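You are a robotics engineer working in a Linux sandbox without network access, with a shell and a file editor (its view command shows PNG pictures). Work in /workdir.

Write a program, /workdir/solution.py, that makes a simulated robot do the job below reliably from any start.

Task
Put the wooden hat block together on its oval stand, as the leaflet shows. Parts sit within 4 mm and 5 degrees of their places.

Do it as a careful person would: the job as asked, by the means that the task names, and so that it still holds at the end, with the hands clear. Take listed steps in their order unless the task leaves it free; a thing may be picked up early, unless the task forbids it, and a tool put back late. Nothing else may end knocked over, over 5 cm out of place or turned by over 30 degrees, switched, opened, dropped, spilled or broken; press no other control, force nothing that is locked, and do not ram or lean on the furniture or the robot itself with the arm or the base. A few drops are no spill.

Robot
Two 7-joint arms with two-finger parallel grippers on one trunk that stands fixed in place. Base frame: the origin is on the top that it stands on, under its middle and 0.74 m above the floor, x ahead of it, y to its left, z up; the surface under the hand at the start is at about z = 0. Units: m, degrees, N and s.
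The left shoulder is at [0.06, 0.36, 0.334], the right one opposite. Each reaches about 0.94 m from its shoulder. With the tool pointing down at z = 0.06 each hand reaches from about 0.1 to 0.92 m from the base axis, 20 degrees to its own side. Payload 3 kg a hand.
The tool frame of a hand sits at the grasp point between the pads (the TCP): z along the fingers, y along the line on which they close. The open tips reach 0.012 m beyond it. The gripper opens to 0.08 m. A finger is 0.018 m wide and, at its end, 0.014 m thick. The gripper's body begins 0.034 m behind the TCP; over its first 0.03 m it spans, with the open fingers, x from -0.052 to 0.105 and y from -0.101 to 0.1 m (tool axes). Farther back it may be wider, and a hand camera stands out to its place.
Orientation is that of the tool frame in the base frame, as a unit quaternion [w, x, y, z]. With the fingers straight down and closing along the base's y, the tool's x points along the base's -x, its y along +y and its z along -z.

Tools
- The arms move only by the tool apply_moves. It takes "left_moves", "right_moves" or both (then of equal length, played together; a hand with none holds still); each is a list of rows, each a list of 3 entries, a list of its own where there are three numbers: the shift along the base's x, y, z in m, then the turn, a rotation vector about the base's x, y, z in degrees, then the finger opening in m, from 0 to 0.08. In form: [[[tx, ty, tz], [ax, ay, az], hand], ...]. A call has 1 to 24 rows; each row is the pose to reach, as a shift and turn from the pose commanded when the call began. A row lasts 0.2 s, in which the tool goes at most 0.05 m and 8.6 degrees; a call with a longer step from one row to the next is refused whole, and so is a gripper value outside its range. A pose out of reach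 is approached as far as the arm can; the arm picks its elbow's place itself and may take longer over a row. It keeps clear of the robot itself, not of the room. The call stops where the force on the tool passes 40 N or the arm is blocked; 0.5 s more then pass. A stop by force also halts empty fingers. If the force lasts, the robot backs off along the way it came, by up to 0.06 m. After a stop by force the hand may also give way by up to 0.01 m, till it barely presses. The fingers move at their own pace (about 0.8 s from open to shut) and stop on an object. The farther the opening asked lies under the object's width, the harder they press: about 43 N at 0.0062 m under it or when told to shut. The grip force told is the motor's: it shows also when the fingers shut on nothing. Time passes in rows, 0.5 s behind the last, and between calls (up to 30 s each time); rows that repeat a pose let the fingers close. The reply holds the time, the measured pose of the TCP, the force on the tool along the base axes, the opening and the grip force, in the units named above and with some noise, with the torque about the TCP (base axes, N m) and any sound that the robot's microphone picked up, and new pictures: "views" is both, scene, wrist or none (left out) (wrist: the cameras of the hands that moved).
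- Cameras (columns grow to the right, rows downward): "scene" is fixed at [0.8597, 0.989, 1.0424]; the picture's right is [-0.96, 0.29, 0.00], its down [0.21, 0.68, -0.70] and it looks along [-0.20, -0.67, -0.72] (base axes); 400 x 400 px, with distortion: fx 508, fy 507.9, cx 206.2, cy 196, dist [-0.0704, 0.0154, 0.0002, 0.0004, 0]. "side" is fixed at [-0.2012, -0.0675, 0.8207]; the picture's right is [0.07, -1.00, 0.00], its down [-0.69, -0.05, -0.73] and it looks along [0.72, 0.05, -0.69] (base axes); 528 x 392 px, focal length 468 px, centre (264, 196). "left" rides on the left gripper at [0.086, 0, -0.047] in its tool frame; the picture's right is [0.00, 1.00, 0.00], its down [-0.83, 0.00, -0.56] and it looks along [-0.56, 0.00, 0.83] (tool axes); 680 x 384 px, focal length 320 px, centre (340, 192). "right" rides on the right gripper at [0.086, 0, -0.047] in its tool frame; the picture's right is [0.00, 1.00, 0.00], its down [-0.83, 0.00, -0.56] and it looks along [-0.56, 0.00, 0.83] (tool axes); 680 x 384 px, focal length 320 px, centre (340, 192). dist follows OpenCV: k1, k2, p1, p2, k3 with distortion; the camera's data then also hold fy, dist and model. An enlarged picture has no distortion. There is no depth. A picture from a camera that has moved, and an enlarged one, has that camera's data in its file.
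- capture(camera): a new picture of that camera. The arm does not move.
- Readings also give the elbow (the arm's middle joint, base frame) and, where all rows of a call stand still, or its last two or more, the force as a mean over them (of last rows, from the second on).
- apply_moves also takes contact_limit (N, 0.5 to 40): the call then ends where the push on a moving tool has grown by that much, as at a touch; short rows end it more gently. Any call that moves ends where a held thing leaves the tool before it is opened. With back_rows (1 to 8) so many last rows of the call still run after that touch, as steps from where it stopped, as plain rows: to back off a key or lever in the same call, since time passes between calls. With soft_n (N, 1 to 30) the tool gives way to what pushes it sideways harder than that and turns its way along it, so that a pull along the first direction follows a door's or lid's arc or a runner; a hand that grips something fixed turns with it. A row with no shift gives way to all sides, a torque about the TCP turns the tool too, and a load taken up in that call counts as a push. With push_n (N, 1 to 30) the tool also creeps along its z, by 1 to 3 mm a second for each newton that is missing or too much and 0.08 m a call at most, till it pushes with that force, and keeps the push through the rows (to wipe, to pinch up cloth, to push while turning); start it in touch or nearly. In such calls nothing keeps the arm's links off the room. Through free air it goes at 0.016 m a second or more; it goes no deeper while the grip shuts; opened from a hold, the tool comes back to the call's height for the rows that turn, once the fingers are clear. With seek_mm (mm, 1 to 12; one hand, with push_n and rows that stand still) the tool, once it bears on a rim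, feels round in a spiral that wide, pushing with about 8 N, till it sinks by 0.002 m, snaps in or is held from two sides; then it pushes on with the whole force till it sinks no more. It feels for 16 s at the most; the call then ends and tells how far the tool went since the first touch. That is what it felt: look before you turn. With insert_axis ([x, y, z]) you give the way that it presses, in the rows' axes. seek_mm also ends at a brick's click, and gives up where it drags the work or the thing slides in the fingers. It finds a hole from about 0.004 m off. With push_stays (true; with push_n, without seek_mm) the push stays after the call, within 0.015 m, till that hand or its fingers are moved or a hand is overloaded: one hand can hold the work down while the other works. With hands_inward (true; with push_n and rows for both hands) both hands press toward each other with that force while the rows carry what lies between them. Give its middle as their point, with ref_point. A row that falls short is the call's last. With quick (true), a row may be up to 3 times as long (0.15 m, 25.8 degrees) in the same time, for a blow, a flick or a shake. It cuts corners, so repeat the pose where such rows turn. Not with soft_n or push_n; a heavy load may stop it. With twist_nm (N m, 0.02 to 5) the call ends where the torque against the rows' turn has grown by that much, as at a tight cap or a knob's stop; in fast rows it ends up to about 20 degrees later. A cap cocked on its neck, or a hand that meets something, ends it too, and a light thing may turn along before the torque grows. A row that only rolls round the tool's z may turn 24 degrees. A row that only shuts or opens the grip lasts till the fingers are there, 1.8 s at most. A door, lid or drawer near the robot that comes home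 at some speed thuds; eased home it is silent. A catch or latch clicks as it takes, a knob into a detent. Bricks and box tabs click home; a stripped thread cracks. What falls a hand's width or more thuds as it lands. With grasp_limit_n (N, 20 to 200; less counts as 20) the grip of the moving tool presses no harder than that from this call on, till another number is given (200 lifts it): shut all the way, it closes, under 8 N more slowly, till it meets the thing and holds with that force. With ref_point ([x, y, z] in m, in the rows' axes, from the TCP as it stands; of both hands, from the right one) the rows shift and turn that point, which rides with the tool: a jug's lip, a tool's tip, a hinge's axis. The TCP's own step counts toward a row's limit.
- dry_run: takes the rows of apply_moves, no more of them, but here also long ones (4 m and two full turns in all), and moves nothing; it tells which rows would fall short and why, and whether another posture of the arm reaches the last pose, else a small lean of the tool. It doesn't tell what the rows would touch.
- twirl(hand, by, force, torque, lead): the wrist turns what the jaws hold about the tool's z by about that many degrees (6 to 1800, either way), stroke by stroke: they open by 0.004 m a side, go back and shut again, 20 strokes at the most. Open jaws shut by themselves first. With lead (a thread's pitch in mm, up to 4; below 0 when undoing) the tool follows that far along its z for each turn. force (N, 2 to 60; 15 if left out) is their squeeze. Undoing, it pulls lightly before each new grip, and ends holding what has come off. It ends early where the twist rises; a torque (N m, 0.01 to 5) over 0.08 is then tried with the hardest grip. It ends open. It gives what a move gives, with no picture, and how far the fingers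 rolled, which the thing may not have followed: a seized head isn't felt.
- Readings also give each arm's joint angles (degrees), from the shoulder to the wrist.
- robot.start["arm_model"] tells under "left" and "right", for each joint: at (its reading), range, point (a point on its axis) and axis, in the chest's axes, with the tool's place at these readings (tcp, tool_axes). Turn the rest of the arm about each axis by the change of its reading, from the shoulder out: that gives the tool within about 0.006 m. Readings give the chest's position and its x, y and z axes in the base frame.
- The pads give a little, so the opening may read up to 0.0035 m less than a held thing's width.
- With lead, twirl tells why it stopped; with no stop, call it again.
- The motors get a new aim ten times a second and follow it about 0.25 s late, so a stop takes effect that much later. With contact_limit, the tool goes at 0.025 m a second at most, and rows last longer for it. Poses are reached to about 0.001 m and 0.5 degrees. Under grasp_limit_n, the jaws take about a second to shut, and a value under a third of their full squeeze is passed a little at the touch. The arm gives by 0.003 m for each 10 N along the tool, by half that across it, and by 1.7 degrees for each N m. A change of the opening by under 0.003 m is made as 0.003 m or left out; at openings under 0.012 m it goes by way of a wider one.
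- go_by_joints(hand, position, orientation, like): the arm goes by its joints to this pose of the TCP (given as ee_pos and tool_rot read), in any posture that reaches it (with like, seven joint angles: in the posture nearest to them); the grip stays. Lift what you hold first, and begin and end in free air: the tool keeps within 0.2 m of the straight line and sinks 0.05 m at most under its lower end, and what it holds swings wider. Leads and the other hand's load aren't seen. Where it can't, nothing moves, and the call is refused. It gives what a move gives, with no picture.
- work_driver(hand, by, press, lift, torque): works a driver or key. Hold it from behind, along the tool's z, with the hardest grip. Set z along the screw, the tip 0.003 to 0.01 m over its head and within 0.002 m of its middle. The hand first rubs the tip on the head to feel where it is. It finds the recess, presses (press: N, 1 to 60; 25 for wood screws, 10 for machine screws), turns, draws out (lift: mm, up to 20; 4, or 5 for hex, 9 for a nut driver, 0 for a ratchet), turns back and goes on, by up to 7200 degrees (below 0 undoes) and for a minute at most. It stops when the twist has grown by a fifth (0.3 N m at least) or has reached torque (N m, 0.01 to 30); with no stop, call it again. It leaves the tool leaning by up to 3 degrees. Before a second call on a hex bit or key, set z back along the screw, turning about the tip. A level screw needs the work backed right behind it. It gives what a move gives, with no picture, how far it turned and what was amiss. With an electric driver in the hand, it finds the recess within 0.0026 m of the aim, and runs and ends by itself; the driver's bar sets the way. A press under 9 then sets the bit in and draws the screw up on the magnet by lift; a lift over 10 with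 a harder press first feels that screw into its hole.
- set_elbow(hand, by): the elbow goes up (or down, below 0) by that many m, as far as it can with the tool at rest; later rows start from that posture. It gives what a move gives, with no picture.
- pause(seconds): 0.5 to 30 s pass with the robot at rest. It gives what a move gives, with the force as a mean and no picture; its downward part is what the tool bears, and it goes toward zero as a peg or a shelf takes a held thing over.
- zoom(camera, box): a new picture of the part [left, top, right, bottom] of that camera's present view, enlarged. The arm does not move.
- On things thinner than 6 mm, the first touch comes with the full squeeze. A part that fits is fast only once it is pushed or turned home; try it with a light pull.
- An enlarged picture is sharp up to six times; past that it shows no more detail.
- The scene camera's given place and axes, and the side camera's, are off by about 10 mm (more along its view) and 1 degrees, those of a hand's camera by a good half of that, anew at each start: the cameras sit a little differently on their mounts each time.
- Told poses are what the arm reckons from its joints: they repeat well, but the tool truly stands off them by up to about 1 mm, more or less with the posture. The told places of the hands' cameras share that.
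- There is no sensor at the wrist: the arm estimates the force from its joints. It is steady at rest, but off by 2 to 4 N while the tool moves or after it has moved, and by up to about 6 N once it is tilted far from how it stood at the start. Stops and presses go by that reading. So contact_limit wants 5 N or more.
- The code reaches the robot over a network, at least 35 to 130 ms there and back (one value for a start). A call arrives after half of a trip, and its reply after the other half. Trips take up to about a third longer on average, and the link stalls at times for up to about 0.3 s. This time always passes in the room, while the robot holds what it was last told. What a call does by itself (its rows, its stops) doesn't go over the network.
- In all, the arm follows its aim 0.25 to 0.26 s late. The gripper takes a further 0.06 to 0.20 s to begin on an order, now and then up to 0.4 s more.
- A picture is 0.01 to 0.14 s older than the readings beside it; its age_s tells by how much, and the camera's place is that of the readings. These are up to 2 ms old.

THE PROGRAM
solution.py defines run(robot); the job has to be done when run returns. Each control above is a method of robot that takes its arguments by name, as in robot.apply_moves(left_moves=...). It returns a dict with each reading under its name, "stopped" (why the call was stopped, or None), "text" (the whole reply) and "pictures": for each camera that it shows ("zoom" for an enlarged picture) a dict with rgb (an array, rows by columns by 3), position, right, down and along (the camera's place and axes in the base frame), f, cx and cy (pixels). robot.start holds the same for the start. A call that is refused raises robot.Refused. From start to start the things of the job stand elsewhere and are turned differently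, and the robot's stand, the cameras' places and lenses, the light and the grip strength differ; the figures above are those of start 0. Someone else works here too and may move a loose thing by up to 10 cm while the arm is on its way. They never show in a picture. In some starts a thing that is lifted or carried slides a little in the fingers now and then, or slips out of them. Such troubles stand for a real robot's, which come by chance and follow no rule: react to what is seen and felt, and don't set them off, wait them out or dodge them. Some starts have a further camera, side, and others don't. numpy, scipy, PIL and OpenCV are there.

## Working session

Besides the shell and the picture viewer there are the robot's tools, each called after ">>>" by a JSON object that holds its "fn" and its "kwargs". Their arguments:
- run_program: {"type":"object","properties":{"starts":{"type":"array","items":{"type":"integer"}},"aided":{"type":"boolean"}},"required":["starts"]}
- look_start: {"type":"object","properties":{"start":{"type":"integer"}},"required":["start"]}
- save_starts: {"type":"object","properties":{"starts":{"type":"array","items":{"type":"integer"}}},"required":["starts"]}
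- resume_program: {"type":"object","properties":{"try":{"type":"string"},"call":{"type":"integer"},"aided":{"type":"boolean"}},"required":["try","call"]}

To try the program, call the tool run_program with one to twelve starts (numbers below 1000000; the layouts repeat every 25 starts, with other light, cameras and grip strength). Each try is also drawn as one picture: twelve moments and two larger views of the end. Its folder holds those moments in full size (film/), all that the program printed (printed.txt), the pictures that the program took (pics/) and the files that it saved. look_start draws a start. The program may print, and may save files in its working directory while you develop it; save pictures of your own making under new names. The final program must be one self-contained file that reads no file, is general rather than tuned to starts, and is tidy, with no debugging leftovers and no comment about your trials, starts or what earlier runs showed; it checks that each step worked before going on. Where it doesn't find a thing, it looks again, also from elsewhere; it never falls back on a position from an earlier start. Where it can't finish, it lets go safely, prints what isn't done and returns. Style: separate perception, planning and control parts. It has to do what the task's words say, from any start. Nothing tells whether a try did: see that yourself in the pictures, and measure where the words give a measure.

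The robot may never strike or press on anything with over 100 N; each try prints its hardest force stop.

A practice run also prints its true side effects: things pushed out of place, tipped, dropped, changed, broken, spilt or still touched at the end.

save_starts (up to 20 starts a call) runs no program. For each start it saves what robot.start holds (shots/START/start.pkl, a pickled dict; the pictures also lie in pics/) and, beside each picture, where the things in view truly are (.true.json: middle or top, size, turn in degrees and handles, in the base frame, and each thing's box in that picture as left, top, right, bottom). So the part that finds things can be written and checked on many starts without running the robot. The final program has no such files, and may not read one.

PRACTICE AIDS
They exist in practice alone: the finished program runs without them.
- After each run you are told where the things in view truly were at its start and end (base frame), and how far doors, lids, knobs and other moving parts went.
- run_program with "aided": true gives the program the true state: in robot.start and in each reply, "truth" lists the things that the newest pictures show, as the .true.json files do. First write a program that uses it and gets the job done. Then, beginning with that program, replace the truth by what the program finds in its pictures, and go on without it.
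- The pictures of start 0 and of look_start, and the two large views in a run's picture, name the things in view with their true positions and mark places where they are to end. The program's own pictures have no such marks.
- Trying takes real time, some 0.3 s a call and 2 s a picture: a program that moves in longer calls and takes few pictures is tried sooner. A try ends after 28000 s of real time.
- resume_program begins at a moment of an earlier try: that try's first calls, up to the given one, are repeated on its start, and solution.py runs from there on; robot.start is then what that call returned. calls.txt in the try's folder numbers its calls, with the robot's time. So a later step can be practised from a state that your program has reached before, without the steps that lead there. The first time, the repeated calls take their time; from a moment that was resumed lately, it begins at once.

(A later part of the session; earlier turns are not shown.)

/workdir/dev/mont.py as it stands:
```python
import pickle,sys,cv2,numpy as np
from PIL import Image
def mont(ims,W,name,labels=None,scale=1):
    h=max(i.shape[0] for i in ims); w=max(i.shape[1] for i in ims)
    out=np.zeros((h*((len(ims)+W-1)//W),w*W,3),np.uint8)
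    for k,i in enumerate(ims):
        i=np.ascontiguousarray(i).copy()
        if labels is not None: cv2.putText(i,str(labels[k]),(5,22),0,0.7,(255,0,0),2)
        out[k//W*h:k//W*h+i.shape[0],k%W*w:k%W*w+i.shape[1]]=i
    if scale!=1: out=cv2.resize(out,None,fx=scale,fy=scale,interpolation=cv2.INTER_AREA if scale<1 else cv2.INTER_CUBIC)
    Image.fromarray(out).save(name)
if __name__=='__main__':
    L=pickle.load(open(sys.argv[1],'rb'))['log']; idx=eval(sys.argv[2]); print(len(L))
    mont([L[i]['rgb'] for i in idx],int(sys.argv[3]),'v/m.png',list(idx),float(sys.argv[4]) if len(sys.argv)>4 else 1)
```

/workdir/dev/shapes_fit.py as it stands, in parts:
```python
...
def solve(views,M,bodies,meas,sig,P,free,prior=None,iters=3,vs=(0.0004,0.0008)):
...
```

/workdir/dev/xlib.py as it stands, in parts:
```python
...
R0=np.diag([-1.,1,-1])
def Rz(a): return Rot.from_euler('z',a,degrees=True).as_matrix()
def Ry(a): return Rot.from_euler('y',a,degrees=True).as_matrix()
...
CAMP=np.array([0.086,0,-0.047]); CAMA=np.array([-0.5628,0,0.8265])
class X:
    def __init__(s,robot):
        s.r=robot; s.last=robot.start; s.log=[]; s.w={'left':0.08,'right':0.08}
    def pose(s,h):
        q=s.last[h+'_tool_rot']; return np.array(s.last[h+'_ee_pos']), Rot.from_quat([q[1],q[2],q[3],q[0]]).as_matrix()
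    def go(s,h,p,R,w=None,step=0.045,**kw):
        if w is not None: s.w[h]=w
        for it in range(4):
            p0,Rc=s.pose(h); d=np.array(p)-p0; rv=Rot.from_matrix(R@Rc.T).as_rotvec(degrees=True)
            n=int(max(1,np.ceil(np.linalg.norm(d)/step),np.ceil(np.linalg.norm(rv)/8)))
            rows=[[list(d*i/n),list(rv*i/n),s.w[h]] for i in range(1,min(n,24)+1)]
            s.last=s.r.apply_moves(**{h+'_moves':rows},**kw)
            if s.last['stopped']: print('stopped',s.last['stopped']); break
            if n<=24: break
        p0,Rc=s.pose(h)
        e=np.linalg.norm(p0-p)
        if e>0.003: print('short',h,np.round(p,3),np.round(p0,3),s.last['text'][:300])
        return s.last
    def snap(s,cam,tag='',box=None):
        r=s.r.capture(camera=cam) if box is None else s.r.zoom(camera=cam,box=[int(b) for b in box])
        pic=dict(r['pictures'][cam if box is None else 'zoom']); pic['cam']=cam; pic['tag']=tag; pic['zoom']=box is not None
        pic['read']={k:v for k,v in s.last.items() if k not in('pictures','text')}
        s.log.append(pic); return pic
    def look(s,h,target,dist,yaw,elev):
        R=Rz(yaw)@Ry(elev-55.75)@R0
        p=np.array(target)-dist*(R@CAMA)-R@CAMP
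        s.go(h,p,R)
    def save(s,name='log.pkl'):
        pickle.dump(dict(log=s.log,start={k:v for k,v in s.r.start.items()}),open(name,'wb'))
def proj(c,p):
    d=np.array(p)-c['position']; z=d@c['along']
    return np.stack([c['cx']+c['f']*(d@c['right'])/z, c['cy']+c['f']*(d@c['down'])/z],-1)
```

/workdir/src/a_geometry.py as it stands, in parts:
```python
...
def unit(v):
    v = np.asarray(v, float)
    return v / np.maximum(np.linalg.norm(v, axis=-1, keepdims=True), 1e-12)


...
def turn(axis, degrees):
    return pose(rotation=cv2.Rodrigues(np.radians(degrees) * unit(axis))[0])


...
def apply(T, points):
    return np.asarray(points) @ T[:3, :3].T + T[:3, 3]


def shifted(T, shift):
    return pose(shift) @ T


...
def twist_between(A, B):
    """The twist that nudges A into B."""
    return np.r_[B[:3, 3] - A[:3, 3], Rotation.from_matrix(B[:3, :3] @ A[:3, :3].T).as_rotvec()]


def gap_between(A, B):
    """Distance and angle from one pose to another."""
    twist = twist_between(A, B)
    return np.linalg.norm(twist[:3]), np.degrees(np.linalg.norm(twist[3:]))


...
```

>>> {"fn": "run_program", "kwargs": {"starts": [8], "aided": true}}

```text
start 8: the program ran to its end; ended at 12 s after 18 calls; force stops 0; side effects: none; picture: runs/007_start8/film.png
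truly, at the start (base frame, m): oval block stand middle [0.512, 0.073, 0.03], turned 89.0 degrees; brim half middle [0.507, -0.135, 0.026], turned -91.0 degrees; brim half middle [0.502, -0.33, 0.026], turned 64.0 degrees; long crown piece middle [0.277, 0.379, 0.025], turned 84.0 degrees; long crown piece middle [0.465, 0.392, 0.063], turned 69.0 degrees; short crown piece middle [0.602, 0.261, 0.063], turned 93.0 degrees; short crown piece middle [0.634, 0.349, 0.063], turned 62.0 degrees; key piece middle [0.591, 0.46, 0.073], turned -103.0 degrees; hat board middle [0.512, 0.073, 0.006], turned 89.0 degrees
truly, at the end (base frame, m): oval block stand middle [0.512, 0.073, 0.03], turned 89.0 degrees; brim half middle [0.507, -0.135, 0.026], turned -91.0 degrees; brim half middle [0.502, -0.33, 0.026], turned 64.0 degrees; long crown piece middle [0.277, 0.379, 0.025], turned 84.0 degrees; long crown piece middle [0.465, 0.392, 0.063], turned 69.0 degrees; short crown piece middle [0.602, 0.261, 0.063], turned 93.0 degrees; short crown piece middle [0.634, 0.349, 0.063], turned 62.0 degrees; key piece middle [0.591, 0.46, 0.073], turned -103.0 degrees
short left [0.283 0.378 0.25 ] [0.29  0.374 0.254] time_s: 5.1
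left_ee_pos: [0.2899, 0.3742, 0.2536]
left_tool_rot: [0.002, 0.052, 0.999, 0.0]
left_wrist_force: [0.3, 0.0, 0.2]
left_torque: [0.06, -0.15, 0.04]
left_width: 0.0699
left_finger_force: 0.0
left_joint angles: [41.3, -82.0, -48.8, 173.8, -48.4, 85.9, 30.6]
left_elbow: [-0.1281, 0.6078, 0.4
short left [0.283 0.378 0.08 ] [0.29  0.374 0.254] time_s: 5.8
left_ee_pos: [0.2899, 0.3743, 0.2537]
left_tool_rot: [0.001, 0.052, 0.999, 0.0]
left_wrist_force: [0.3, -0.2, 0.2]
left_torque: [0.08, -0.16, 0.05]
left_width: 0.0699
left_finger_force: 0.0
left_joint angles: [41.3, -81.9, -48.8, 173.8, -48.4, 85.9, 30.7]
left_elbow: [-0.129, 0.608, 0.43
short left [0.283 0.378 0.05 ] [0.29  0.374 0.254] time_s: 8.9
left_ee_pos: [0.2899, 0.3743, 0.2537]
left_tool_rot: [0.002, 0.052, 0.999, 0.0]
left_wrist_force: [0.2, -0.2, 0.3]
left_torque: [0.08, -0.16, 0.04]
left_width: 0.0699
left_finger_force: 0.0
left_joint angles: [41.3, -81.9, -48.8, 173.8, -48.4, 85.9, 30.6]
left_elbow: [-0.129, 0.608, 0.43
touch None [0.2899, 0.3743, 0.2537] [0.2, -0.2, 0.3] 0.0699 0.0 [41.3, -81.9, -48.8, 173.8, -48.4, 85.9, 30.6]
    [0.277, 0.379, 0.025] 84.0 90 [-0.006, 0.056]
short left [0.29  0.474 0.254] [0.29  0.374 0.253] time_s: 9.8
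left_ee_pos: [0.2898, 0.374, 0.2526]
left_tool_rot: [0.001, 0.052, 0.999, 0.0]
left_wrist_force: [0.3, 0.1, 1.0]
left_torque: [0.11, -0.06, -0.03]
left_width: 0.0699
left_finger_force: 0.0
left_joint angles: [41.9, -82.6, -49.5, 173.8, -49.1, 86.5, 31.2]
left_elbow: [-0.1258, 0.6111, 0.4
drag None [0.2898, 0.374, 0.2526] [0.3, 0.1, 1.0] 0.0699 0.0 [41.9, -82.6, -49.5, 173.8, -49.1, 86.5, 31.2]
    [0.277, 0.379, 0.025] 84.0 90 [-0.006, 0.056]
turn None [0.2899, 0.3758, 0.2528] [0.1, -0.5, 0.4] 0.0699 0.1 [41.7, -82.7, -49.6, 173.8, -49.3, 86.7, 30.5]
    [0.277, 0.379, 0.025] 84.0 90 [-0.006, 0.056]
up None [0.2897, 0.3754, 0.3518] [0.6, 0.1, -1.1] 0.0799 0.0 [48.9, -82.2, -35.9, 161.4, -36.0, 97.2, 31.6]
    [0.277, 0.379, 0.025] 84.0 90 [-0.006, 0.056]
```

```bash
cd /workdir; sed -i "s/,s.last\['text'\]\[:300\])/)/" dev/xlib.py; cat > dev/e4.py <<'EOF'
def run(robot):
    x=X(robot)
    def tr(msg):
        r=robot.capture(camera='side'); l=x.last
        print(msg,l['stopped'],l['left_ee_pos'],l['left_wrist_force'],l['left_width'],l['left_finger_force'],l['left_joint angles'])
        T=[t for t in r['truth'] if t['name'].startswith('long')]; T.sort(key=lambda t:t['centre'][0]); print('   ',T[0]['centre'],T[0]['yaw'],T[0]['tilt'],T[0]['foot_top_z'])
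        uv=proj(r['pictures']['side'],T[0]['centre']); x.snap('side','',[max(0,uv[0]-70),uv[1]-70,min(528,uv[0]+70),uv[1]+40]); return T[0]
    x.go('right',[0.5,-0.35,0.35],R0)
    R=Rz(-6)@Ry(30)@R0; c=np.array([0.29,0.377,0])
    x.go('left',c+[0.1,0,0.25],R,0.06); x.go('left',c+[0,0,0.075],R)
    x.go('left',c+[0,0,0.05],R,step=0.004,contact_limit=8); tr('touch')
    x.go('left',x.pose('left')[0]+[0,0.08,-0.002],R,step=0.008); tr('drag')
    p=x.pose('left')[0]
    rows=[[[0,0.003*i,0],[0,0,-50*i/20],0.06] for i in range(1,21)]
    x.last=robot.apply_moves(left_moves=rows); t=tr('turn')
    p,R=x.pose('left'); x.go('left',p+[0.05,0,0.1],R); t=tr('up')
    x.save()
EOF
cat dev/xlib.py dev/e4.py > solution.py
```

```text
(no output)
```

>>> {"fn": "run_program", "kwargs": {"starts": [8], "aided": true}}

```text
start 8: the program ran to its end; ended at 16 s after 15 calls; force stops 1, the hardest at 40 N; side effects: none; picture: runs/008_start8/film.png
truly, at the start (base frame, m): oval block stand middle [0.512, 0.073, 0.03], turned 89.0 degrees; brim half middle [0.507, -0.135, 0.026], turned -91.0 degrees; brim half middle [0.502, -0.33, 0.026], turned 64.0 degrees; long crown piece middle [0.277, 0.379, 0.025], turned 84.0 degrees; long crown piece middle [0.465, 0.392, 0.063], turned 69.0 degrees; short crown piece middle [0.602, 0.261, 0.063], turned 93.0 degrees; short crown piece middle [0.634, 0.349, 0.063], turned 62.0 degrees; key piece middle [0.591, 0.46, 0.073], turned -103.0 degrees; hat board middle [0.512, 0.073, 0.006], turned 89.0 degrees
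truly, at the end (base frame, m): oval block stand middle [0.512, 0.073, 0.03], turned 89.0 degrees; brim half middle [0.507, -0.135, 0.026], turned -91.0 degrees; brim half middle [0.502, -0.33, 0.026], turned 64.0 degrees; long crown piece middle [0.269, 0.483, 0.025], turned 47.0 degrees; long crown piece middle [0.465, 0.392, 0.063], turned 69.0 degrees; short crown piece middle [0.602, 0.261, 0.063], turned 93.0 degrees; short crown piece middle [0.634, 0.349, 0.063], turned 62.0 degrees; key piece middle [0.591, 0.46, 0.073], turned -103.0 degrees
stopped stopped in row 5 (left hand): the force on the tool changed by as much as was asked; the commanded pose now lies on the row's line, as far along as the tool got
short left [0.29  0.377 0.05 ] [0.291 0.377 0.065]
touch stopped in row 5 (left hand): the force on the tool changed by as much as was asked; the commanded pose now lies on the row's line, as far along as the tool got [0.2911, 0.377, 0.0648] [-0.5, -0.8, 1.2] 0.0599 0.0 [2.4, 2.5, -4.5, 165.3, -5.9, 42.0, -2.4]
    [0.276, 0.379, 0.025] 83.0 90 [0.0, 0.05]
stopped stopped in row 11 (left hand): the force on the tool passed its limit at 40 N (the readings are from after the stop); the commanded pose is now the measured one
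short left [0.291 0.457 0.063] [0.291 0.442 0.065]
drag stopped in row 11 (left hand): the force on the tool passed its limit at 40 N (the readings are from after the stop); the commanded pose is now the measured one [0.2907, 0.4418, 0.0647] [-0.4, -2.5, 2.1] 0.0602 0.8 [-3.9, 3.6, -11.0, 163.8, -13.4, 41.9, -8.5]
    [0.277, 0.424, 0.025] 83.0 90 [-0.002, 0.052]
turn None [0.2913, 0.5015, 0.0645] [0.9, -3.2, 0.8] 0.0599 0.1 [-7.1, 1.9, -16.6, 167.4, -61.3, 32.9, -21.1]
    [0.268, 0.482, 0.025] 47.0 90 [-0.001, 0.051]
up None [0.341, 0.5013, 0.1646] [0.6, -0.6, -0.6] 0.0599 0.0 [-2.8, -15.4, -13.3, 162.9, -41.5, 51.4, -39.1]
    [0.269, 0.482, 0.025] 47.0 90 [-0.005, 0.055]
```

```bash
cd /workdir; cat > dev/kin0.py <<'EOF'
class Chain:
    """The kinematics of one arm. Every method works on many postures at once."""

    EASY = np.array([0.0, -10.0, 0.0, 130.0, 0.0, 62.0, 0.0])

    def __init__(self, model, chest):
        self.zero = np.array(model["at"])
        self.low, self.high = np.array(model["range"]).T
        self.points = apply(chest, model["point"])
        self.axes = unit(model["axis"]) @ chest[:3, :3].T
        self.tool = chest @ pose(model["tcp"], Rotation.from_matrix(np.array(model["tool_axes"]).T).as_matrix())
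        self.shoulder = self.points[0]

    def forward(self, q):
        """The joints' points and axes and the tool's pose."""
        angles = np.radians(np.atleast_2d(q) - self.zero)
        T = np.tile(np.eye(4), (len(angles), 1, 1))
        points, axes = np.empty((2, len(angles), 7, 3))
        for j, (point, axis) in enumerate(zip(self.points, self.axes)):
            points[:, j] = T[:, :3, :3] @ point + T[:, :3, 3]
            axes[:, j] = T[:, :3, :3] @ axis
            K = np.cross(np.eye(3), axis)
            a = angles[:, j, None, None]
            step = np.zeros_like(T)
            step[:, :3, :3] = np.eye(3) + np.sin(a) * K + (1 - np.cos(a)) * (K @ K)
            step[:, :3, 3] = point - step[:, :3, :3] @ point
            step[:, 3, 3] = 1
            T = T @ step
        return points, axes, T @ self.tool

    def follow(self, q, goals, rounds=12, ease=0.0, margin=4.0):
        """Postures near q that reach the goals, and whether they do."""
        goals = np.reshape(goals, (-1, 4, 4))
        q = np.array(np.broadcast_to(q, (len(goals), 7)), float)
        for left in range(rounds, -1, -1):
            points, axes, T = self.forward(q)
            spin = Rotation.from_matrix(goals[:, :3, :3] @ T[:, :3, :3].transpose(0, 2, 1)).as_rotvec()
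            error = np.c_[goals[:, :3, 3] - T[:, :3, 3], 0.3 * spin]
            if not left:
                return q, np.linalg.norm(error, axis=1) < 0.002
            J = np.concatenate([np.cross(axes, T[:, None, :3, 3] - points), 0.3 * axes], 2)
            pull = np.radians(self.EASY - q) * [0, 0.5, 1, 0, 0.3, 0, 0] * ease * (left > 3)
            error = error - np.einsum("nji,nj->ni", J, pull)
            step = pull + (J @ np.linalg.solve(J.transpose(0, 2, 1) @ J + 2e-4 * np.eye(6), error[..., None]))[..., 0]
            step /= np.maximum(1, np.abs(step).max(1, keepdims=True) / 0.5)
            q = np.clip(q + np.degrees(step), self.low + margin, self.high - margin)

    def postures(self, goals):
        """For each goal the easy, elbow-up posture, and whether it reaches."""
        goals = np.reshape(goals, (-1, 4, 4))
        q = np.tile(self.EASY, (len(goals), 1))
        reach = goals[:, :3, 3] - 0.2 * goals[:, :3, 2] - self.shoulder
        ahead = self.forward(self.EASY)[2][0, :3, 3] - self.shoulder
        q[:, 0] = np.degrees(np.arctan2(reach[:, 1], reach[:, 0]) - np.arctan2(ahead[1], ahead[0])) * self.axes[0, 2]
        _, axes, T = self.forward(q)
        quats = Rotation.from_matrix(goals[:, :3, :3] @ T[:, :3, :3].transpose(0, 2, 1)).as_quat()
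        roll = np.degrees(2 * np.arctan2((quats[:, :3] * axes[:, 6]).sum(1), quats[:, 3]))
        middle = (self.low[6] + self.high[6]) / 2
        q[:, 6] = (roll - middle + 180) % 360 - 180 + middle
        return self.follow(q, goals, rounds=22, ease=0.4)
EOF
cat > dev/t_kin.py <<'EOF'
import sys; sys.path.insert(0,'/workdir')
from src.a_geometry import *
import pickle,time
exec(open('/workdir/dev/kin0.py').read())
np.set_printoptions(suppress=True,precision=1,linewidth=160)
for run in ['004_start8','005_start9','006_start1','008_start8']:
  D=pickle.load(open(f'/workdir/runs/{run}/log.pkl','rb')); S=D['start']
  for h in ['left','right']:
    ch=Chain(S['arm_model'][h],pose(S['chest position'],np.array(S['chest axes']).T))
    seen=set()
    for p in D['log']:
        r=p['read']; q=r[h+'_joint angles']
        if tuple(np.round(q)) in seen: continue
        seen.add(tuple(np.round(q))); w=r[h+'_tool_rot']; T=pose(r[h+'_ee_pos'],Rotation.from_quat(w[1:]+w[:1]).as_matrix())
        e=gap_between(ch.forward(q)[2][0],T); qq,ok=ch.postures(T)
        if len(seen)%2: print(h[0],'%.1f %.2f'%(e[0]*1e3,e[1]),np.array(q),qq[0],ok)
t=time.time(); ch.postures(np.tile(T,(500,1,1))); print(time.time()-t)
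EOF
python dev/t_kin.py
```

```text
l 0.8 0.07 [  5.5   7.8   0.2 107.1   3.   94.1   5.2] [  5.6   7.8   0.1 107.2   3.   94.1   5.1] [ True]
l 0.6 0.12 [ 13.8 -24.  -18.6 147.1  -9.5  56.5 -58.4] [ -5.5 -22.7   0.1 147.2  -0.4  55.9 -65.7] [ True]
l 0.3 0.09 [ 16.7 -17.2   1.4 140.6   4.8  57.7  76. ] [ 18.6 -17.2  -0.4 140.6   4.1  57.6  76.6] [ True]
l 0.2 0.06 [-107.2  -92.8   64.9  126.4   82.5  121.8  119.1] [  -1.7   -8.5   -0.7  133.8   13.    57.6 -197.6] [ True]
l 0.4 0.06 [-98.  -55.8  81.1 126.6  40.5  94.7 -42.2] [ -3.7  -2.6   0.  130.   -1.6  77.   -3.1] [ True]
l 0.5 0.19 [-125.5  -58.9   99.5   88.2   46.7  104.   -29.5] [ 0.8 25.2  0.1 91.6  0.6 87.4  0.8] [ True]
l 0.6 0.12 [ -76.7  -30.4   80.8  140.3   60.3   62.6 -125.6] [   8.5   -4.7   -1.   143.8   30.7   42.5 -106.1] [ True]
l 0.3 0.07 [-82.8 -60.1  94.6 101.3  44.2  97.4 -45.2] [ 34.4  18.1  -0.3 104.5  -4.5  81.   -9.5] [ True]
l 0.4 0.09 [-93.8 -55.2  59.2 136.9  45.3  82.8 -57.6] [-19.7 -23.7  -0.  140.5   0.1  63.5 -19.9] [ True]
l 0.6 0.08 [-93.6 -54.8  59.1 137.   45.   82.5 -57.5] [-19.8 -23.8  -0.  140.6   0.2  63.3 -20. ] [ True]
r 0.8 0.16 [  1.1 -18.2 -11.9 135.2  -4.2  62.7  -8.2] [-11.6 -17.8  -0.  135.3   0.   62.5 -11.6] [ True]
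r 0.5 0.14 [ 20.8 -28.1  11.8 148.9   6.7  58.8  27.5] [ 33.2 -27.4  -0.  149.    0.2  58.5  32.8] [ True]
r 0.3 0.10 [ 13.4 -15.4   4.3 141.5  -1.5  57.4 -42. ] [ 17.5 -15.4   0.3 141.5  -2.8  57.4 -41.1] [ True]
r 0.5 0.14 [   7.    -6.2  -15.7  139.5   24.1   52.2 -114.3] [  -7.9   -6.    -1.   139.4   26.    52.8 -115.7] [ True]
r 0.3 0.09 [   9.4    2.1    4.4  145.1   29.5   32.3 -101.4] [  13.3    2.1    0.5  145.1   29.8   32.3 -101.6] [ True]
r 0.6 0.07 [  -4.5    1.5   -7.5  144.2   24.8   40.4 -122. ] [ -12.2    1.5    0.2  144.2   24.5   40.3 -121.7] [ True]
r 0.5 0.15 [ 35.2  19.5   6.7 113.4  -7.   50.3 -43.7] [ 42.   19.4  -0.5 113.4  -3.9  50.  -45.6] [ True]
l 1.2 0.09 [-11.   35.   -9.   92.   -4.1  81.1 -18.1] [-17.6  34.7  -1.1  92.   -8.1  81.3 -15.4] [ True]
l 1.0 0.13 [ 17.4  -0.5   5.7 124.1  -0.1  56.5  23.3] [ 23.1  -0.5   0.  124.2  -0.2  56.5  23.4] [ True]
l 0.6 0.15 [ 123.3  -61.6  -78.9  119.1  -60.4   85.5 -206.5] [ 23.4  -0.5   0.  124.1  -0.5  56.5 113.3] [ True]
r 0.4 0.06 [  6.2 -19.4  -4.4 136.5  -1.6  62.8   2.8] [  1.5 -19.3  -0.  136.5   0.   62.8   1.5] [ True]
l 0.7 0.10 [  30.8  -38.3  -15.4  155.2  -14.6   59.9 -124.6] [  14.   -37.1    0.5  155.5   -3.    58.3 -134.1] [ True]
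l 0.4 0.09 [  39.5  -21.2  -15.8  125.7    3.    80.8 -125.4] [  22.   -20.3   -0.7  125.6    8.    81.3 -130.2] [ True]
r 0.8 0.06 [ -0.3 -19.2  -4.5 136.3  -1.7  62.8  -3.8] [ -5.2 -19.1  -0.  136.4  -0.   62.7  -5.2] [ True]
l 0.4 0.12 [  2.4   2.5  -4.5 165.3  -5.9  42.   -2.4] [ -2.2   2.6  -0.1 165.3  -6.1  42.   -2.3] [ True]
l 0.5 0.07 [ -7.1   1.9 -16.6 167.4 -61.3  32.9 -21.1] [-23.6   2.   -0.3 167.2 -61.8  33.4 -20.8] [ True]
r 0.1 0.04 [  7.4 -19.4  -5.6 136.6  -2.1  62.7   3.1] [  1.4 -19.3   0.  136.6  -0.   62.7   1.4] [ True]
0.04449462890625
```

```bash
cd /workdir; cat > dev/e5.py <<'EOF'
def run(robot):
    x=X_(robot); S=robot.start
    ch=Chain(S['arm_model']['left'],pose(S['chest position'],np.array(S['chest axes']).T))
    def tr(msg):
        r=robot.capture(camera='side'); l=x.last
        print(msg,l['stopped'],l['left_ee_pos'],l['left_wrist_force'],l['left_width'],l['left_finger_force'],l['left_joint angles'])
        T=[t for t in r['truth'] if t['name'].startswith('long')]; T.sort(key=lambda t:t['centre'][0]); print('   ',T[0]['centre'],T[0]['yaw'],T[0]['tilt'],T[0]['foot_top_z'])
        uv=proj(r['pictures']['side'],T[0]['centre']); x.snap('side','',[max(0,uv[0]-60),uv[1]-55,min(528,uv[0]+60),uv[1]+35]); return T[0]
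    def path(Ts,ws,**kw):
        p0,Rc=x.pose('left'); T0=pose(p0,Rc)
        rows=[]
        for T,w in zip(Ts,ws):
            t=twist_between(T0,T); rows.append([list(t[:3]),list(np.degrees(t[3:])),w])
        x.last=robot.apply_moves(left_moves=rows,**kw); x.w['left']=ws[-1]
    x.go('right',[0.5,-0.35,0.35],R0)
    x.go('left',[0.5,0.6,0.25],R0,0.04); x.go('left',[0.5,0.6,0.03],R0)
    x.go('left',[0.5,0.6,0.005],R0,step=0.002,contact_limit=6); l=x.last; print(l['stopped'],l['left_ee_pos'],l['left_wrist_force'])
    for i in range(5):
        l=x.last=robot.apply_moves(left_moves=[[[0,0,-0.0005*(1+i//2)],[0,0,0],0.04]]*3); print(l['stopped'],l['left_ee_pos'],l['left_wrist_force'])
        if l['stopped']: break
    x.go('left',[0.5,0.6,0.25],R0)
    R=Rz(-6)@Ry(30)@R0; c=np.array([0.29,0.377,0])
    x.go('left',c+[0.1,0,0.25],R,0.06); x.go('left',c+[0,0,0.075],R)
    x.go('left',c+[0,0,0.05],R,step=0.004,contact_limit=8); tr('touch')
    rows=[[[0,0.004*i,0],[0,0,0],0.06] for i in range(1,21)]
    x.last=robot.apply_moves(left_moves=rows,push_n=8); t=tr('drag')
    rows=[[[0.002*i,0.003*i,0],[0,0,-55*i/24],0.06] for i in range(1,25)]
    x.last=robot.apply_moves(left_moves=rows,push_n=8); t=tr('turn')
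    p,R=x.pose('left'); x.go('left',p+[0.05,0,0.15],R); t=tr('up')
    # frame: x along the length, y towards the dome, origin at the base edge
    F=pose(np.array(t['centre'])*[1,1,0])@turn(Z,t['yaw'])@pose([0,-0.052,0])
    def tool(u,flip):
        s=0.0226+(0.030-0.0226)*u; h=0.052+(0.025-0.052)*u
        return F@turn(X,45*u)@pose([0,0.104-s,h])@turn(X,-45-45*u)@turn(Z,flip)@pose(rotation=R0)
    for flip in (0,180):
        q,ok=ch.postures([tool(0,flip),tool(1,flip)]); print(flip,q.round(),ok)
    flip=0
    T=tool(0,flip); pre=shifted(T,[0,0,0.12]); x.go('left',pre[:3,3],pre[:3,:3],0.08)
    x.go('left',T[:3,3]+[0,0,0.03],T[:3,:3]); x.go('left',T[:3,3],T[:3,:3],step=0.005,contact_limit=10); tr('at')
    us=np.linspace(0,1,11)[1:]
    path([tool(u,flip) for u in us[:5]],[0.08-0.026*u for u in us[:5]]); tr('half')
    path([tool(u,flip) for u in us[5:]],[0.08-0.026*u for u in us[5:]]); tr('full')
    path([tool(1,flip)]*3,[0.0]*3); tr('shut')
    p,R=x.pose('left'); x.go('left',p+[0,0,0.05],R); tr('lift')
    x.go('left',p+[0,0,0.07],(F@turn(Z,flip))[:3,:3]@R0); tr('upright')
    x.save()
EOF
(sed 's/class X:/class X_:/' dev/xlib.py; cat src/a_geometry.py dev/kin0.py dev/e5.py) > solution.py
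```

```text
(no output)
```

>>> {"fn": "run_program", "kwargs": {"starts": [8], "aided": true}}

```text
start 8: the program crashed; ended at 34 s after 30 calls; force stops 2, the hardest at 40 N; side effects: hat block leaflet is still touched; picture: runs/009_start8/film.png
truly, at the start (base frame, m): oval block stand middle [0.512, 0.073, 0.03], turned 89.0 degrees; brim half middle [0.507, -0.135, 0.026], turned -91.0 degrees; brim half middle [0.502, -0.33, 0.026], turned 64.0 degrees; long crown piece middle [0.277, 0.379, 0.025], turned 84.0 degrees; long crown piece middle [0.465, 0.392, 0.063], turned 69.0 degrees; short crown piece middle [0.602, 0.261, 0.063], turned 93.0 degrees; short crown piece middle [0.634, 0.349, 0.063], turned 62.0 degrees; key piece middle [0.591, 0.46, 0.073], turned -103.0 degrees; hat board middle [0.512, 0.073, 0.006], turned 89.0 degrees
truly, at the end (base frame, m): oval block stand middle [0.512, 0.073, 0.03], turned 89.0 degrees; brim half middle [0.507, -0.135, 0.026], turned -91.0 degrees; brim half middle [0.502, -0.33, 0.026], turned 64.0 degrees; long crown piece middle [0.278, 0.402, 0.025], turned 82.0 degrees; long crown piece middle [0.465, 0.392, 0.063], turned 69.0 degrees; short crown piece middle [0.602, 0.261, 0.063], turned 93.0 degrees; short crown piece middle [0.634, 0.349, 0.063], turned 62.0 degrees; key piece middle [0.591, 0.46, 0.073], turned -103.0 degrees; hat board middle [0.512, 0.073, 0.006], turned 89.0 degrees; leaflet middle [0.176, -0.009, 0.133], turned 90.0 degrees
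-0.4] 0.0602 0.2 [-0.3, 3.1, -9.9, 164.7, -10.2, 42.2, -7.2]
    [0.277, 0.396, 0.025] 83.0 90 [-0.002, 0.051]
turn stopped in row 4 (left hand): the force on the tool passed its limit at 40 N (the readings are from after the stop); the commanded pose is now the measured one [0.2937, 0.4226, 0.0645] [-0.6, -2.7, 2.3] 0.0602 0.4 [-0.5, 3.6, -10.0, 164.0, -12.6, 42.1, -10.6]
    [0.278, 0.402, 0.025] 82.0 90 [-0.005, 0.055]
up None [0.3428, 0.4222, 0.2136] [-0.4, -0.7, -2.0] 0.0599 0.0 [0.5, -16.6, -8.3, 153.3, -10.2, 72.7, -12.7]
    [0.278, 0.402, 0.025] 82.0 90 [-0.006, 0.056]
0 [[-160.  -95. -102.  170. -106.  157.  -94.]
 [-160.  -95.  -86.  170.  -63.  175.  -62.]] [False False]
180 [[-160.  -70. -128.  170. -114.  146. -205.]
 [-160.  -95. -122.  170.  -87.  175. -205.]] [False False]
stopped stopped in row 9 (left hand): the arm was blocked (upper arm on something outside); the commanded pose is now the measured one
short left [0.249 0.406 0.172] [0.296 0.415 0.192]
stopped stopped in row 2 (left hand): the arm was blocked (upper arm on something outside); the commanded pose is now the measured one
short left [0.249 0.406 0.082] [0.296 0.413 0.192]
stopped stopped in row 2 (left hand): the arm was blocked (upper arm on something outside); the commanded pose is now the measured one
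short left [0.249 0.406 0.052] [0.296 0.41  0.192]
at stopped in row 2 (left hand): the arm was blocked (upper arm on something outside); the commanded pose is now the measured one [0.2963, 0.4104, 0.1915] [0.4, 1.6, 1.0] 0.0799 0.1 [-82.0, -88.2, 66.8, 174.4, 76.9, 106.9, -40.7]
    [0.278, 0.402, 0.025] 82.0 90 [-0.006, 0.056]
Traceback (most recent call last):
  File "solution.py", line 259, in run
    path([tool(u,flip) for u in us[:5]],[0.08-0.026*u for u in us[:5]]); tr('half')
    ~~~~^^^^^^^^^^^^^^^^^^^^^^^^^^^^^^^^^^^^^^^^^^^^^^^^^^^^^^^^^^^^^^^
  File "solution.py", line 232, in path
    x.last=robot.apply_moves(left_moves=rows,**kw); x.w['left']=ws[-1]
           ~~~~~~~~~~~~~~~~~^^^^^^^^^^^^^^^^^^^^^^
Refused: row 1 steps farther than a row can; nothing moved
```

```bash
cd /workdir; cat runs/009_start8/printed.txt | cut -c1-250; python dev/mont.py runs/009_start8/log.pkl "range(1,10)" 3 0.8
```

```text
stopped stopped in row 11 (left hand): the force on the tool changed by as much as was asked; the commanded pose now lies on the row's line, as far along as the tool got
short left [0.5   0.6   0.005] [0.5   0.6   0.012]
stopped in row 11 (left hand): the force on the tool changed by as much as was asked; the commanded pose now lies on the row's line, as far along as the tool got [0.5003, 0.6003, 0.0124] [0.2, 0.3, 1.4]
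None [0.5003, 0.6003, 0.0125] [-0.2, 0.4, 0.9]
None [0.5003, 0.6005, 0.0124] [-0.9, 0.2, 3.6]
None [0.5003, 0.6005, 0.0124] [-2.1, -0.4, 6.3]
None [0.5003, 0.6005, 0.0124] [-2.9, -1.0, 8.8]
None [0.5003, 0.6005, 0.0124] [-3.9, -1.5, 11.3]
short left [0.5  0.6  0.25] [0.499 0.6   0.246]
stopped stopped in row 5 (left hand): the force on the tool changed by as much as was asked; the commanded pose now lies on the row's line, as far along as the tool got
short left [0.29  0.377 0.05 ] [0.291 0.377 0.065]
touch stopped in row 5 (left hand): the force on the tool changed by as much as was asked; the commanded pose now lies on the row's line, as far along as the tool got [0.2908, 0.3769, 0.065] [-0.5, 0.4, 0.9] 0.0599 0.2 [3.7, 2.7, -5.7, 165.1, -5.8, 4
    [0.277, 0.379, 0.025] 83.0 90 [0.0, 0.05]
drag stopped in row 12 (left hand): the force on the tool passed its limit at 40 N (the readings are from after the stop); the commanded pose is now the measured one [0.289, 0.4166, 0.0644] [-0.6, -2.2, -0.4] 0.0602 0.2 [-0.3, 3.1, -9.9, 164.7, -10.2
    [0.277, 0.396, 0.025] 83.0 90 [-0.002, 0.051]
turn stopped in row 4 (left hand): the force on the tool passed its limit at 40 N (the readings are from after the stop); the commanded pose is now the measured one [0.2937, 0.4226, 0.0645] [-0.6, -2.7, 2.3] 0.0602 0.4 [-0.5, 3.6, -10.0, 164.0, -12.6
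    [0.278, 0.402, 0.025] 82.0 90 [-0.005, 0.055]
up None [0.3428, 0.4222, 0.2136] [-0.4, -0.7, -2.0] 0.0599 0.0 [0.5, -16.6, -8.3, 153.3, -10.2, 72.7, -12.7]
    [0.278, 0.402, 0.025] 82.0 90 [-0.006, 0.056]
0 [[-160.  -95. -102.  170. -106.  157.  -94.]
 [-160.  -95.  -86.  170.  -63.  175.  -62.]] [False False]
180 [[-160.  -70. -128.  170. -114.  146. -205.]
 [-160.  -95. -122.  170.  -87.  175. -205.]] [False False]
stopped stopped in row 9 (left hand): the arm was blocked (upper arm on something outside); the commanded pose is now the measured one
short left [0.249 0.406 0.172] [0.296 0.415 0.192]
stopped stopped in row 2 (left hand): the arm was blocked (upper arm on something outside); the commanded pose is now the measured one
short left [0.249 0.406 0.082] [0.296 0.413 0.192]
stopped stopped in row 2 (left hand): the arm was blocked (upper arm on something outside); the commanded pose is now the measured one
short left [0.249 0.406 0.052] [0.296 0.41  0.192]
at stopped in row 2 (left hand): the arm was blocked (upper arm on something outside); the commanded pose is now the measured one [0.2963, 0.4104, 0.1915] [0.4, 1.6, 1.0] 0.0799 0.1 [-82.0, -88.2, 66.8, 174.4, 76.9, 106.9, -40.7]
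    [0.278, 0.402, 0.025] 82.0 90 [-0.006, 0.056]
Traceback (most recent call last):
  File "solution.py", line 259, in run
    path([tool(u,flip) for u in us[:5]],[0.08-0.026*u for u in us[:5]]); tr('half')
    ~~~~^^^^^^^^^^^^^^^^^^^^^^^^^^^^^^^^^^^^^^^^^^^^^^^^^^^^^^^^^^^^^^^
  File "solution.py", line 232, in path
    x.last=robot.apply_moves(left_moves=rows,**kw); x.w['left']=ws[-1]
           ~~~~~~~~~~~~~~~~~^^^^^^^^^^^^^^^^^^^^^^
Refused: row 1 steps farther than a row can; nothing movedTraceback (most recent call last):
  File "/workdir/dev/mont.py", line 13, in <module>
    L=pickle.load(open(sys.argv[1],'rb'))['log']; idx=eval(sys.argv[2]); print(len(L))
                  ~~~~^^^^^^^^^^^^^^^^^^
FileNotFoundError: [Errno 2] No such file or directory: 'runs/009_start8/log.pkl'
```

View /workdir/v/m.png

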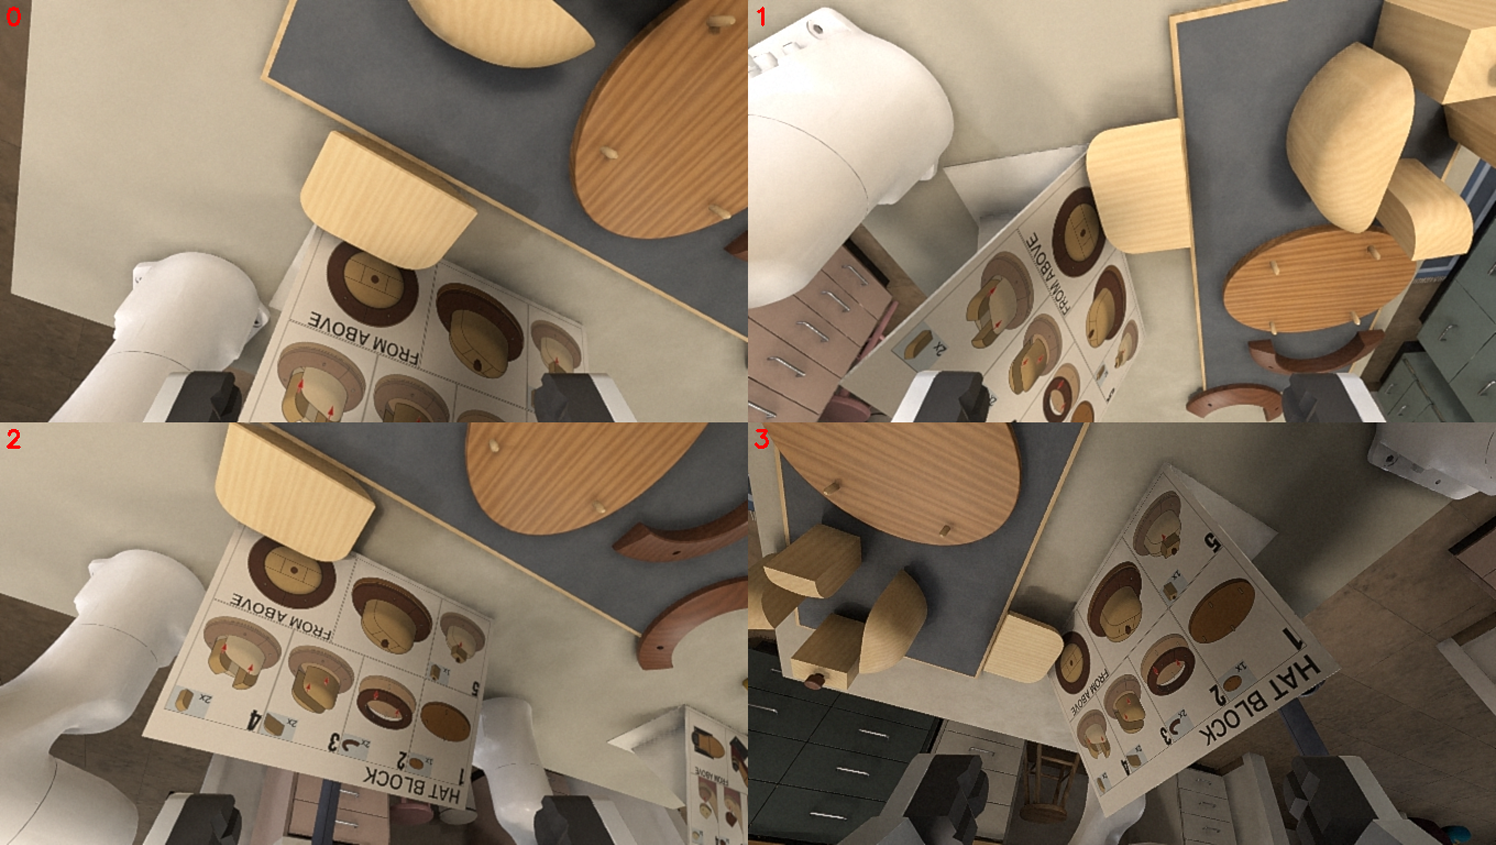

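```bash
cd /workdir; cat > dev/e6.py <<'EOF'
def run(robot):
    x=X_(robot); S=robot.start
    ch=Chain(S['arm_model']['left'],pose(S['chest position'],np.array(S['chest axes']).T))
    def tr(msg):
        r=robot.capture(camera='right'); l=x.last
        print(msg,l['stopped'],l['left_ee_pos'],l['left_wrist_force'],l['left_width'],l['left_finger_force'],l['left_joint angles'])
        T=[t for t in r['truth'] if t['name'].startswith('long')]; T.sort(key=lambda t:t['centre'][0]); print('   ',T[0]['centre'],T[0]['yaw'],T[0]['tilt'],T[0]['foot_top_z'])
        r=robot.capture(camera='side')
        uv=proj(r['pictures']['side'],l['left_ee_pos']); x.snap('side','',[max(0,uv[0]-50),uv[1]-40,min(528,uv[0]+50),uv[1]+35]); x.save(); return T[0]
    def path(Ts,ws,**kw):
        p0,Rc=x.pose('left'); T0=pose(p0,Rc); rows=[]
        for T,w in zip(Ts,ws):
            t=twist_between(T0,T); rows.append([list(t[:3]),list(np.degrees(t[3:])),w])
        x.last=robot.apply_moves(left_moves=rows,**kw); x.w['left']=ws[-1]
    x.look('right',[0.3,0.38,0.05],0.6,115,35)
    F=pose([0.2765,0.378,0])@turn(Z,83.9)
    a,b=0.09,0.075
    def rolled(th):
        t=np.arctan(a/b*np.tan(np.radians(th))); ts=np.linspace(0,t,50); s=np.trapezoid(np.hypot(a*np.cos(ts),b*np.sin(ts)),ts)
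        return pose([-s,0,0])@turn(Y,-th)@pose([a*np.sin(t),0,-b*(1-np.cos(t))])
    def tool(th,u,h,lean,flip):
        return F@rolled(th)@pose([u,0,h])@turn(Y,lean)@turn(Z,flip)@pose(rotation=R0)
    for flip in (90,-90):
        q,ok=ch.postures([tool(0,.0396,.051,45,flip),tool(50,.054,.03,90,flip)]); print(flip,q.round(),ok)
    flip=90
    T=tool(0,.0396,.052,45,flip); pre=shifted(T,[0,0.03,0.15]); x.go('left',[0.35,0.52,0.28],Rz(100)@R0 if 0 else R0); 
    r=robot.go_by_joints(hand='left',position=list(pre[:3,3]),orientation=list(np.roll(Rot.from_matrix(pre[:3,:3]).as_quat(),1)),like=list(ch.postures(pre)[0][0])); x.last=r; print(r['left_joint angles'])
    x.go('left',T[:3,3]+[0,0,0.04],T[:3,:3]); x.go('left',T[:3,3]+[0,0,0.04],T[:3,:3]); x.go('left',T[:3,3],T[:3,:3],step=0.005,contact_limit=10); tr('at')
    def at(k):
        u=min(1,k); return tool(45*k,0.0396+(0.054-0.0396)*u,0.052+(0.0255-0.052)*u,45+45*u,flip),0.08-0.026*u
    for lo,hi in ((0,.33),(.33,.66),(.66,1),(1,1.25)):
        P=[at(k) for k in np.linspace(lo,hi,7)[1:]]; path([p[0] for p in P],[p[1] for p in P]); tr(hi)
    path([tool(56,0.054,0.029,90,flip)]*3,[0.0]*3); tr('shut')
    p,R=x.pose('left'); x.go('left',p+[0,0.03,0.06],R); tr('lift')
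    x.go('left',p+[0.03,0.13,0.06],(F@turn(Y,75)@turn(Z,flip))[:3,:3]@R0); tr('level')
    p,R=x.pose('left'); print(x.last["left joints allow a turn about the tool's z of"] if "left joints allow a turn about the tool's z of" in x.last else '')
    x.go('left',p,R@Rz(90)); tr('upright')
EOF
(sed 's/class X:/class X_:/' dev/xlib.py; cat src/a_geometry.py dev/kin0.py dev/e6.py) > solution.py
```

```text
(no output)
```

>>> {"fn": "run_program", "kwargs": {"starts": [8], "aided": true}}

```text
start 8: the program ran to its end; ended at 31 s after 41 calls; force stops 1, the hardest at 40 N; side effects: none; picture: runs/010_start8/film.png
truly, at the start (base frame, m): oval block stand middle [0.512, 0.073, 0.03], turned 89.0 degrees; brim half middle [0.507, -0.135, 0.026], turned -91.0 degrees; brim half middle [0.502, -0.33, 0.026], turned 64.0 degrees; long crown piece middle [0.277, 0.379, 0.025], turned 84.0 degrees; long crown piece middle [0.465, 0.392, 0.063], turned 69.0 degrees; short crown piece middle [0.602, 0.261, 0.063], turned 93.0 degrees; short crown piece middle [0.634, 0.349, 0.063], turned 62.0 degrees; key piece middle [0.591, 0.46, 0.073], turned -103.0 degrees; hat board middle [0.512, 0.073, 0.006], turned 89.0 degrees
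truly, at the end (base frame, m): oval block stand middle [0.512, 0.073, 0.03], turned 89.0 degrees; brim half middle [0.507, -0.135, 0.026], turned -91.0 degrees; brim half middle [0.502, -0.33, 0.026], turned 64.0 degrees; long crown piece middle [0.274, 0.342, 0.025], turned 85.0 degrees; long crown piece middle [0.465, 0.392, 0.063], turned 69.0 degrees; short crown piece middle [0.602, 0.261, 0.063], turned 93.0 degrees; short crown piece middle [0.634, 0.349, 0.063], turned 62.0 degrees; key piece middle [0.591, 0.46, 0.073], turned -103.0 degrees; hat board middle [0.512, 0.073, 0.006], turned 89.0 degrees; leaflet middle [0.172, -0.011, 0.133], turned 91.0 degrees
90 [[ -36.   10.    2.  164.   46.   49.   97.]
 [  -5.   -9.  -21.  170.   44.   48. -205.]] [ True False]
-90 [[-36.  10.   2. 164.  46.  49. -83.]
 [-23.  -8.  -2. 170.  47.  49. -72.]] [ True False]
[-39.4, -21.1, -3.6, 163.4, 27.5, 75.7, 115.3]
stopped stopped in row 7 (left hand): the force on the tool changed by as much as was asked; the commanded pose now lies on the row's line, as far along as the tool got
short left [0.281 0.417 0.052] [0.281 0.418 0.071]
at stopped in row 7 (left hand): the force on the tool changed by as much as was asked; the commanded pose now lies on the row's line, as far along as the tool got [0.2809, 0.4178, 0.0712] [-1.3, 2.8, 3.9] 0.0799 0.1 [-33.1, 4.4, -0.4, 165.2, 43.7, 51.4, 99.9]
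    [0.278, 0.377, 0.034] 85.0 90 [-0.028, 0.096]
0.33 stopped in row 2 (left hand): the force on the tool passed its limit at 40 N (the readings are from after the stop); the commanded pose is now the measured one [0.281, 0.4176, 0.0656] [-3.4, 1.6, 5.0] 0.0786 0.1 [-33.1, 6.0, -0.4, 164.8, 44.6, 51.0, 98.8]
    [0.277, 0.378, 0.041] 84.0 90 [-0.03, 0.112]
0.66 None [0.2798, 0.4011, 0.0683] [1.4, 2.2, 2.0] 0.0626 0.0 [-31.6, 4.5, 1.0, 166.4, 46.8, 50.6, 99.4]
    [0.275, 0.353, 0.031] 84.0 90 [-0.025, 0.087]
1 None [0.2768, 0.3894, 0.0856] [-0.7, 0.9, -1.1] 0.054 0.0 [-31.0, -0.9, 1.5, 168.9, 46.8, 52.8, 101.8]
    [0.274, 0.342, 0.025] 85.0 90 [-0.006, 0.056]
1.25 None [0.2756, 0.3721, 0.1024] [0.1, 0.6, 0.2] 0.054 0.0 [-77.8, -28.5, 66.8, 173.8, 67.6, 64.4, 100.2]
    [0.274, 0.342, 0.025] 85.0 90 [-0.006, 0.056]
shut None [0.2763, 0.3688, 0.1052] [-0.8, 1.6, -1.1] 0.0 18.7 [-78.6, -31.6, 68.6, 173.7, 69.2, 67.7, 99.3]
    [0.274, 0.342, 0.025] 85.0 90 [-0.006, 0.056]
lift None [0.2763, 0.3986, 0.1652] [-0.2, 0.7, -1.5] 0.0 18.6 [-76.9, -43.9, 54.4, 171.7, 57.1, 82.1, 101.8]
    [0.274, 0.342, 0.025] 85.0 90 [-0.006, 0.056]
level None [0.3065, 0.4979, 0.1651] [-1.7, 0.2, -0.1] 0.0 18.6 [-103.7, 24.1, 50.0, 141.0, 19.9, 88.7, 115.9]
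    [0.274, 0.342, 0.025] 85.0 90 [-0.006, 0.056]
[360.0, -10.0]
upright None [0.306, 0.4979, 0.1653] [-0.2, 0.6, -0.2] 0.0 18.6 [-122.0, 38.8, 65.9, 141.9, 8.2, 84.8, 39.0]
    [0.274, 0.342, 0.025] 85.0 90 [-0.006, 0.056]
```

```bash
cd /workdir; cat runs/010_start8/printed.txt | cut -c1-250; python dev/mont.py runs/010_start8/log.pkl "range(0,9)" 3 0.8
```

```text
90 [[ -36.   10.    2.  164.   46.   49.   97.]
 [  -5.   -9.  -21.  170.   44.   48. -205.]] [ True False]
-90 [[-36.  10.   2. 164.  46.  49. -83.]
 [-23.  -8.  -2. 170.  47.  49. -72.]] [ True False]
[-39.4, -21.1, -3.6, 163.4, 27.5, 75.7, 115.3]
stopped stopped in row 7 (left hand): the force on the tool changed by as much as was asked; the commanded pose now lies on the row's line, as far along as the tool got
short left [0.281 0.417 0.052] [0.281 0.418 0.071]
at stopped in row 7 (left hand): the force on the tool changed by as much as was asked; the commanded pose now lies on the row's line, as far along as the tool got [0.2809, 0.4178, 0.0712] [-1.3, 2.8, 3.9] 0.0799 0.1 [-33.1, 4.4, -0.4, 165.2, 43.7, 5
    [0.278, 0.377, 0.034] 85.0 90 [-0.028, 0.096]
0.33 stopped in row 2 (left hand): the force on the tool passed its limit at 40 N (the readings are from after the stop); the commanded pose is now the measured one [0.281, 0.4176, 0.0656] [-3.4, 1.6, 5.0] 0.0786 0.1 [-33.1, 6.0, -0.4, 164.8, 44.6, 5
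    [0.277, 0.378, 0.041] 84.0 90 [-0.03, 0.112]
0.66 None [0.2798, 0.4011, 0.0683] [1.4, 2.2, 2.0] 0.0626 0.0 [-31.6, 4.5, 1.0, 166.4, 46.8, 50.6, 99.4]
    [0.275, 0.353, 0.031] 84.0 90 [-0.025, 0.087]
1 None [0.2768, 0.3894, 0.0856] [-0.7, 0.9, -1.1] 0.054 0.0 [-31.0, -0.9, 1.5, 168.9, 46.8, 52.8, 101.8]
    [0.274, 0.342, 0.025] 85.0 90 [-0.006, 0.056]
1.25 None [0.2756, 0.3721, 0.1024] [0.1, 0.6, 0.2] 0.054 0.0 [-77.8, -28.5, 66.8, 173.8, 67.6, 64.4, 100.2]
    [0.274, 0.342, 0.025] 85.0 90 [-0.006, 0.056]
shut None [0.2763, 0.3688, 0.1052] [-0.8, 1.6, -1.1] 0.0 18.7 [-78.6, -31.6, 68.6, 173.7, 69.2, 67.7, 99.3]
    [0.274, 0.342, 0.025] 85.0 90 [-0.006, 0.056]
lift None [0.2763, 0.3986, 0.1652] [-0.2, 0.7, -1.5] 0.0 18.6 [-76.9, -43.9, 54.4, 171.7, 57.1, 82.1, 101.8]
    [0.274, 0.342, 0.025] 85.0 90 [-0.006, 0.056]
level None [0.3065, 0.4979, 0.1651] [-1.7, 0.2, -0.1] 0.0 18.6 [-103.7, 24.1, 50.0, 141.0, 19.9, 88.7, 115.9]
    [0.274, 0.342, 0.025] 85.0 90 [-0.006, 0.056]
[360.0, -10.0]
upright None [0.306, 0.4979, 0.1653] [-0.2, 0.6, -0.2] 0.0 18.6 [-122.0, 38.8, 65.9, 141.9, 8.2, 84.8, 39.0]
    [0.274, 0.342, 0.025] 85.0 90 [-0.006, 0.056]
9
```

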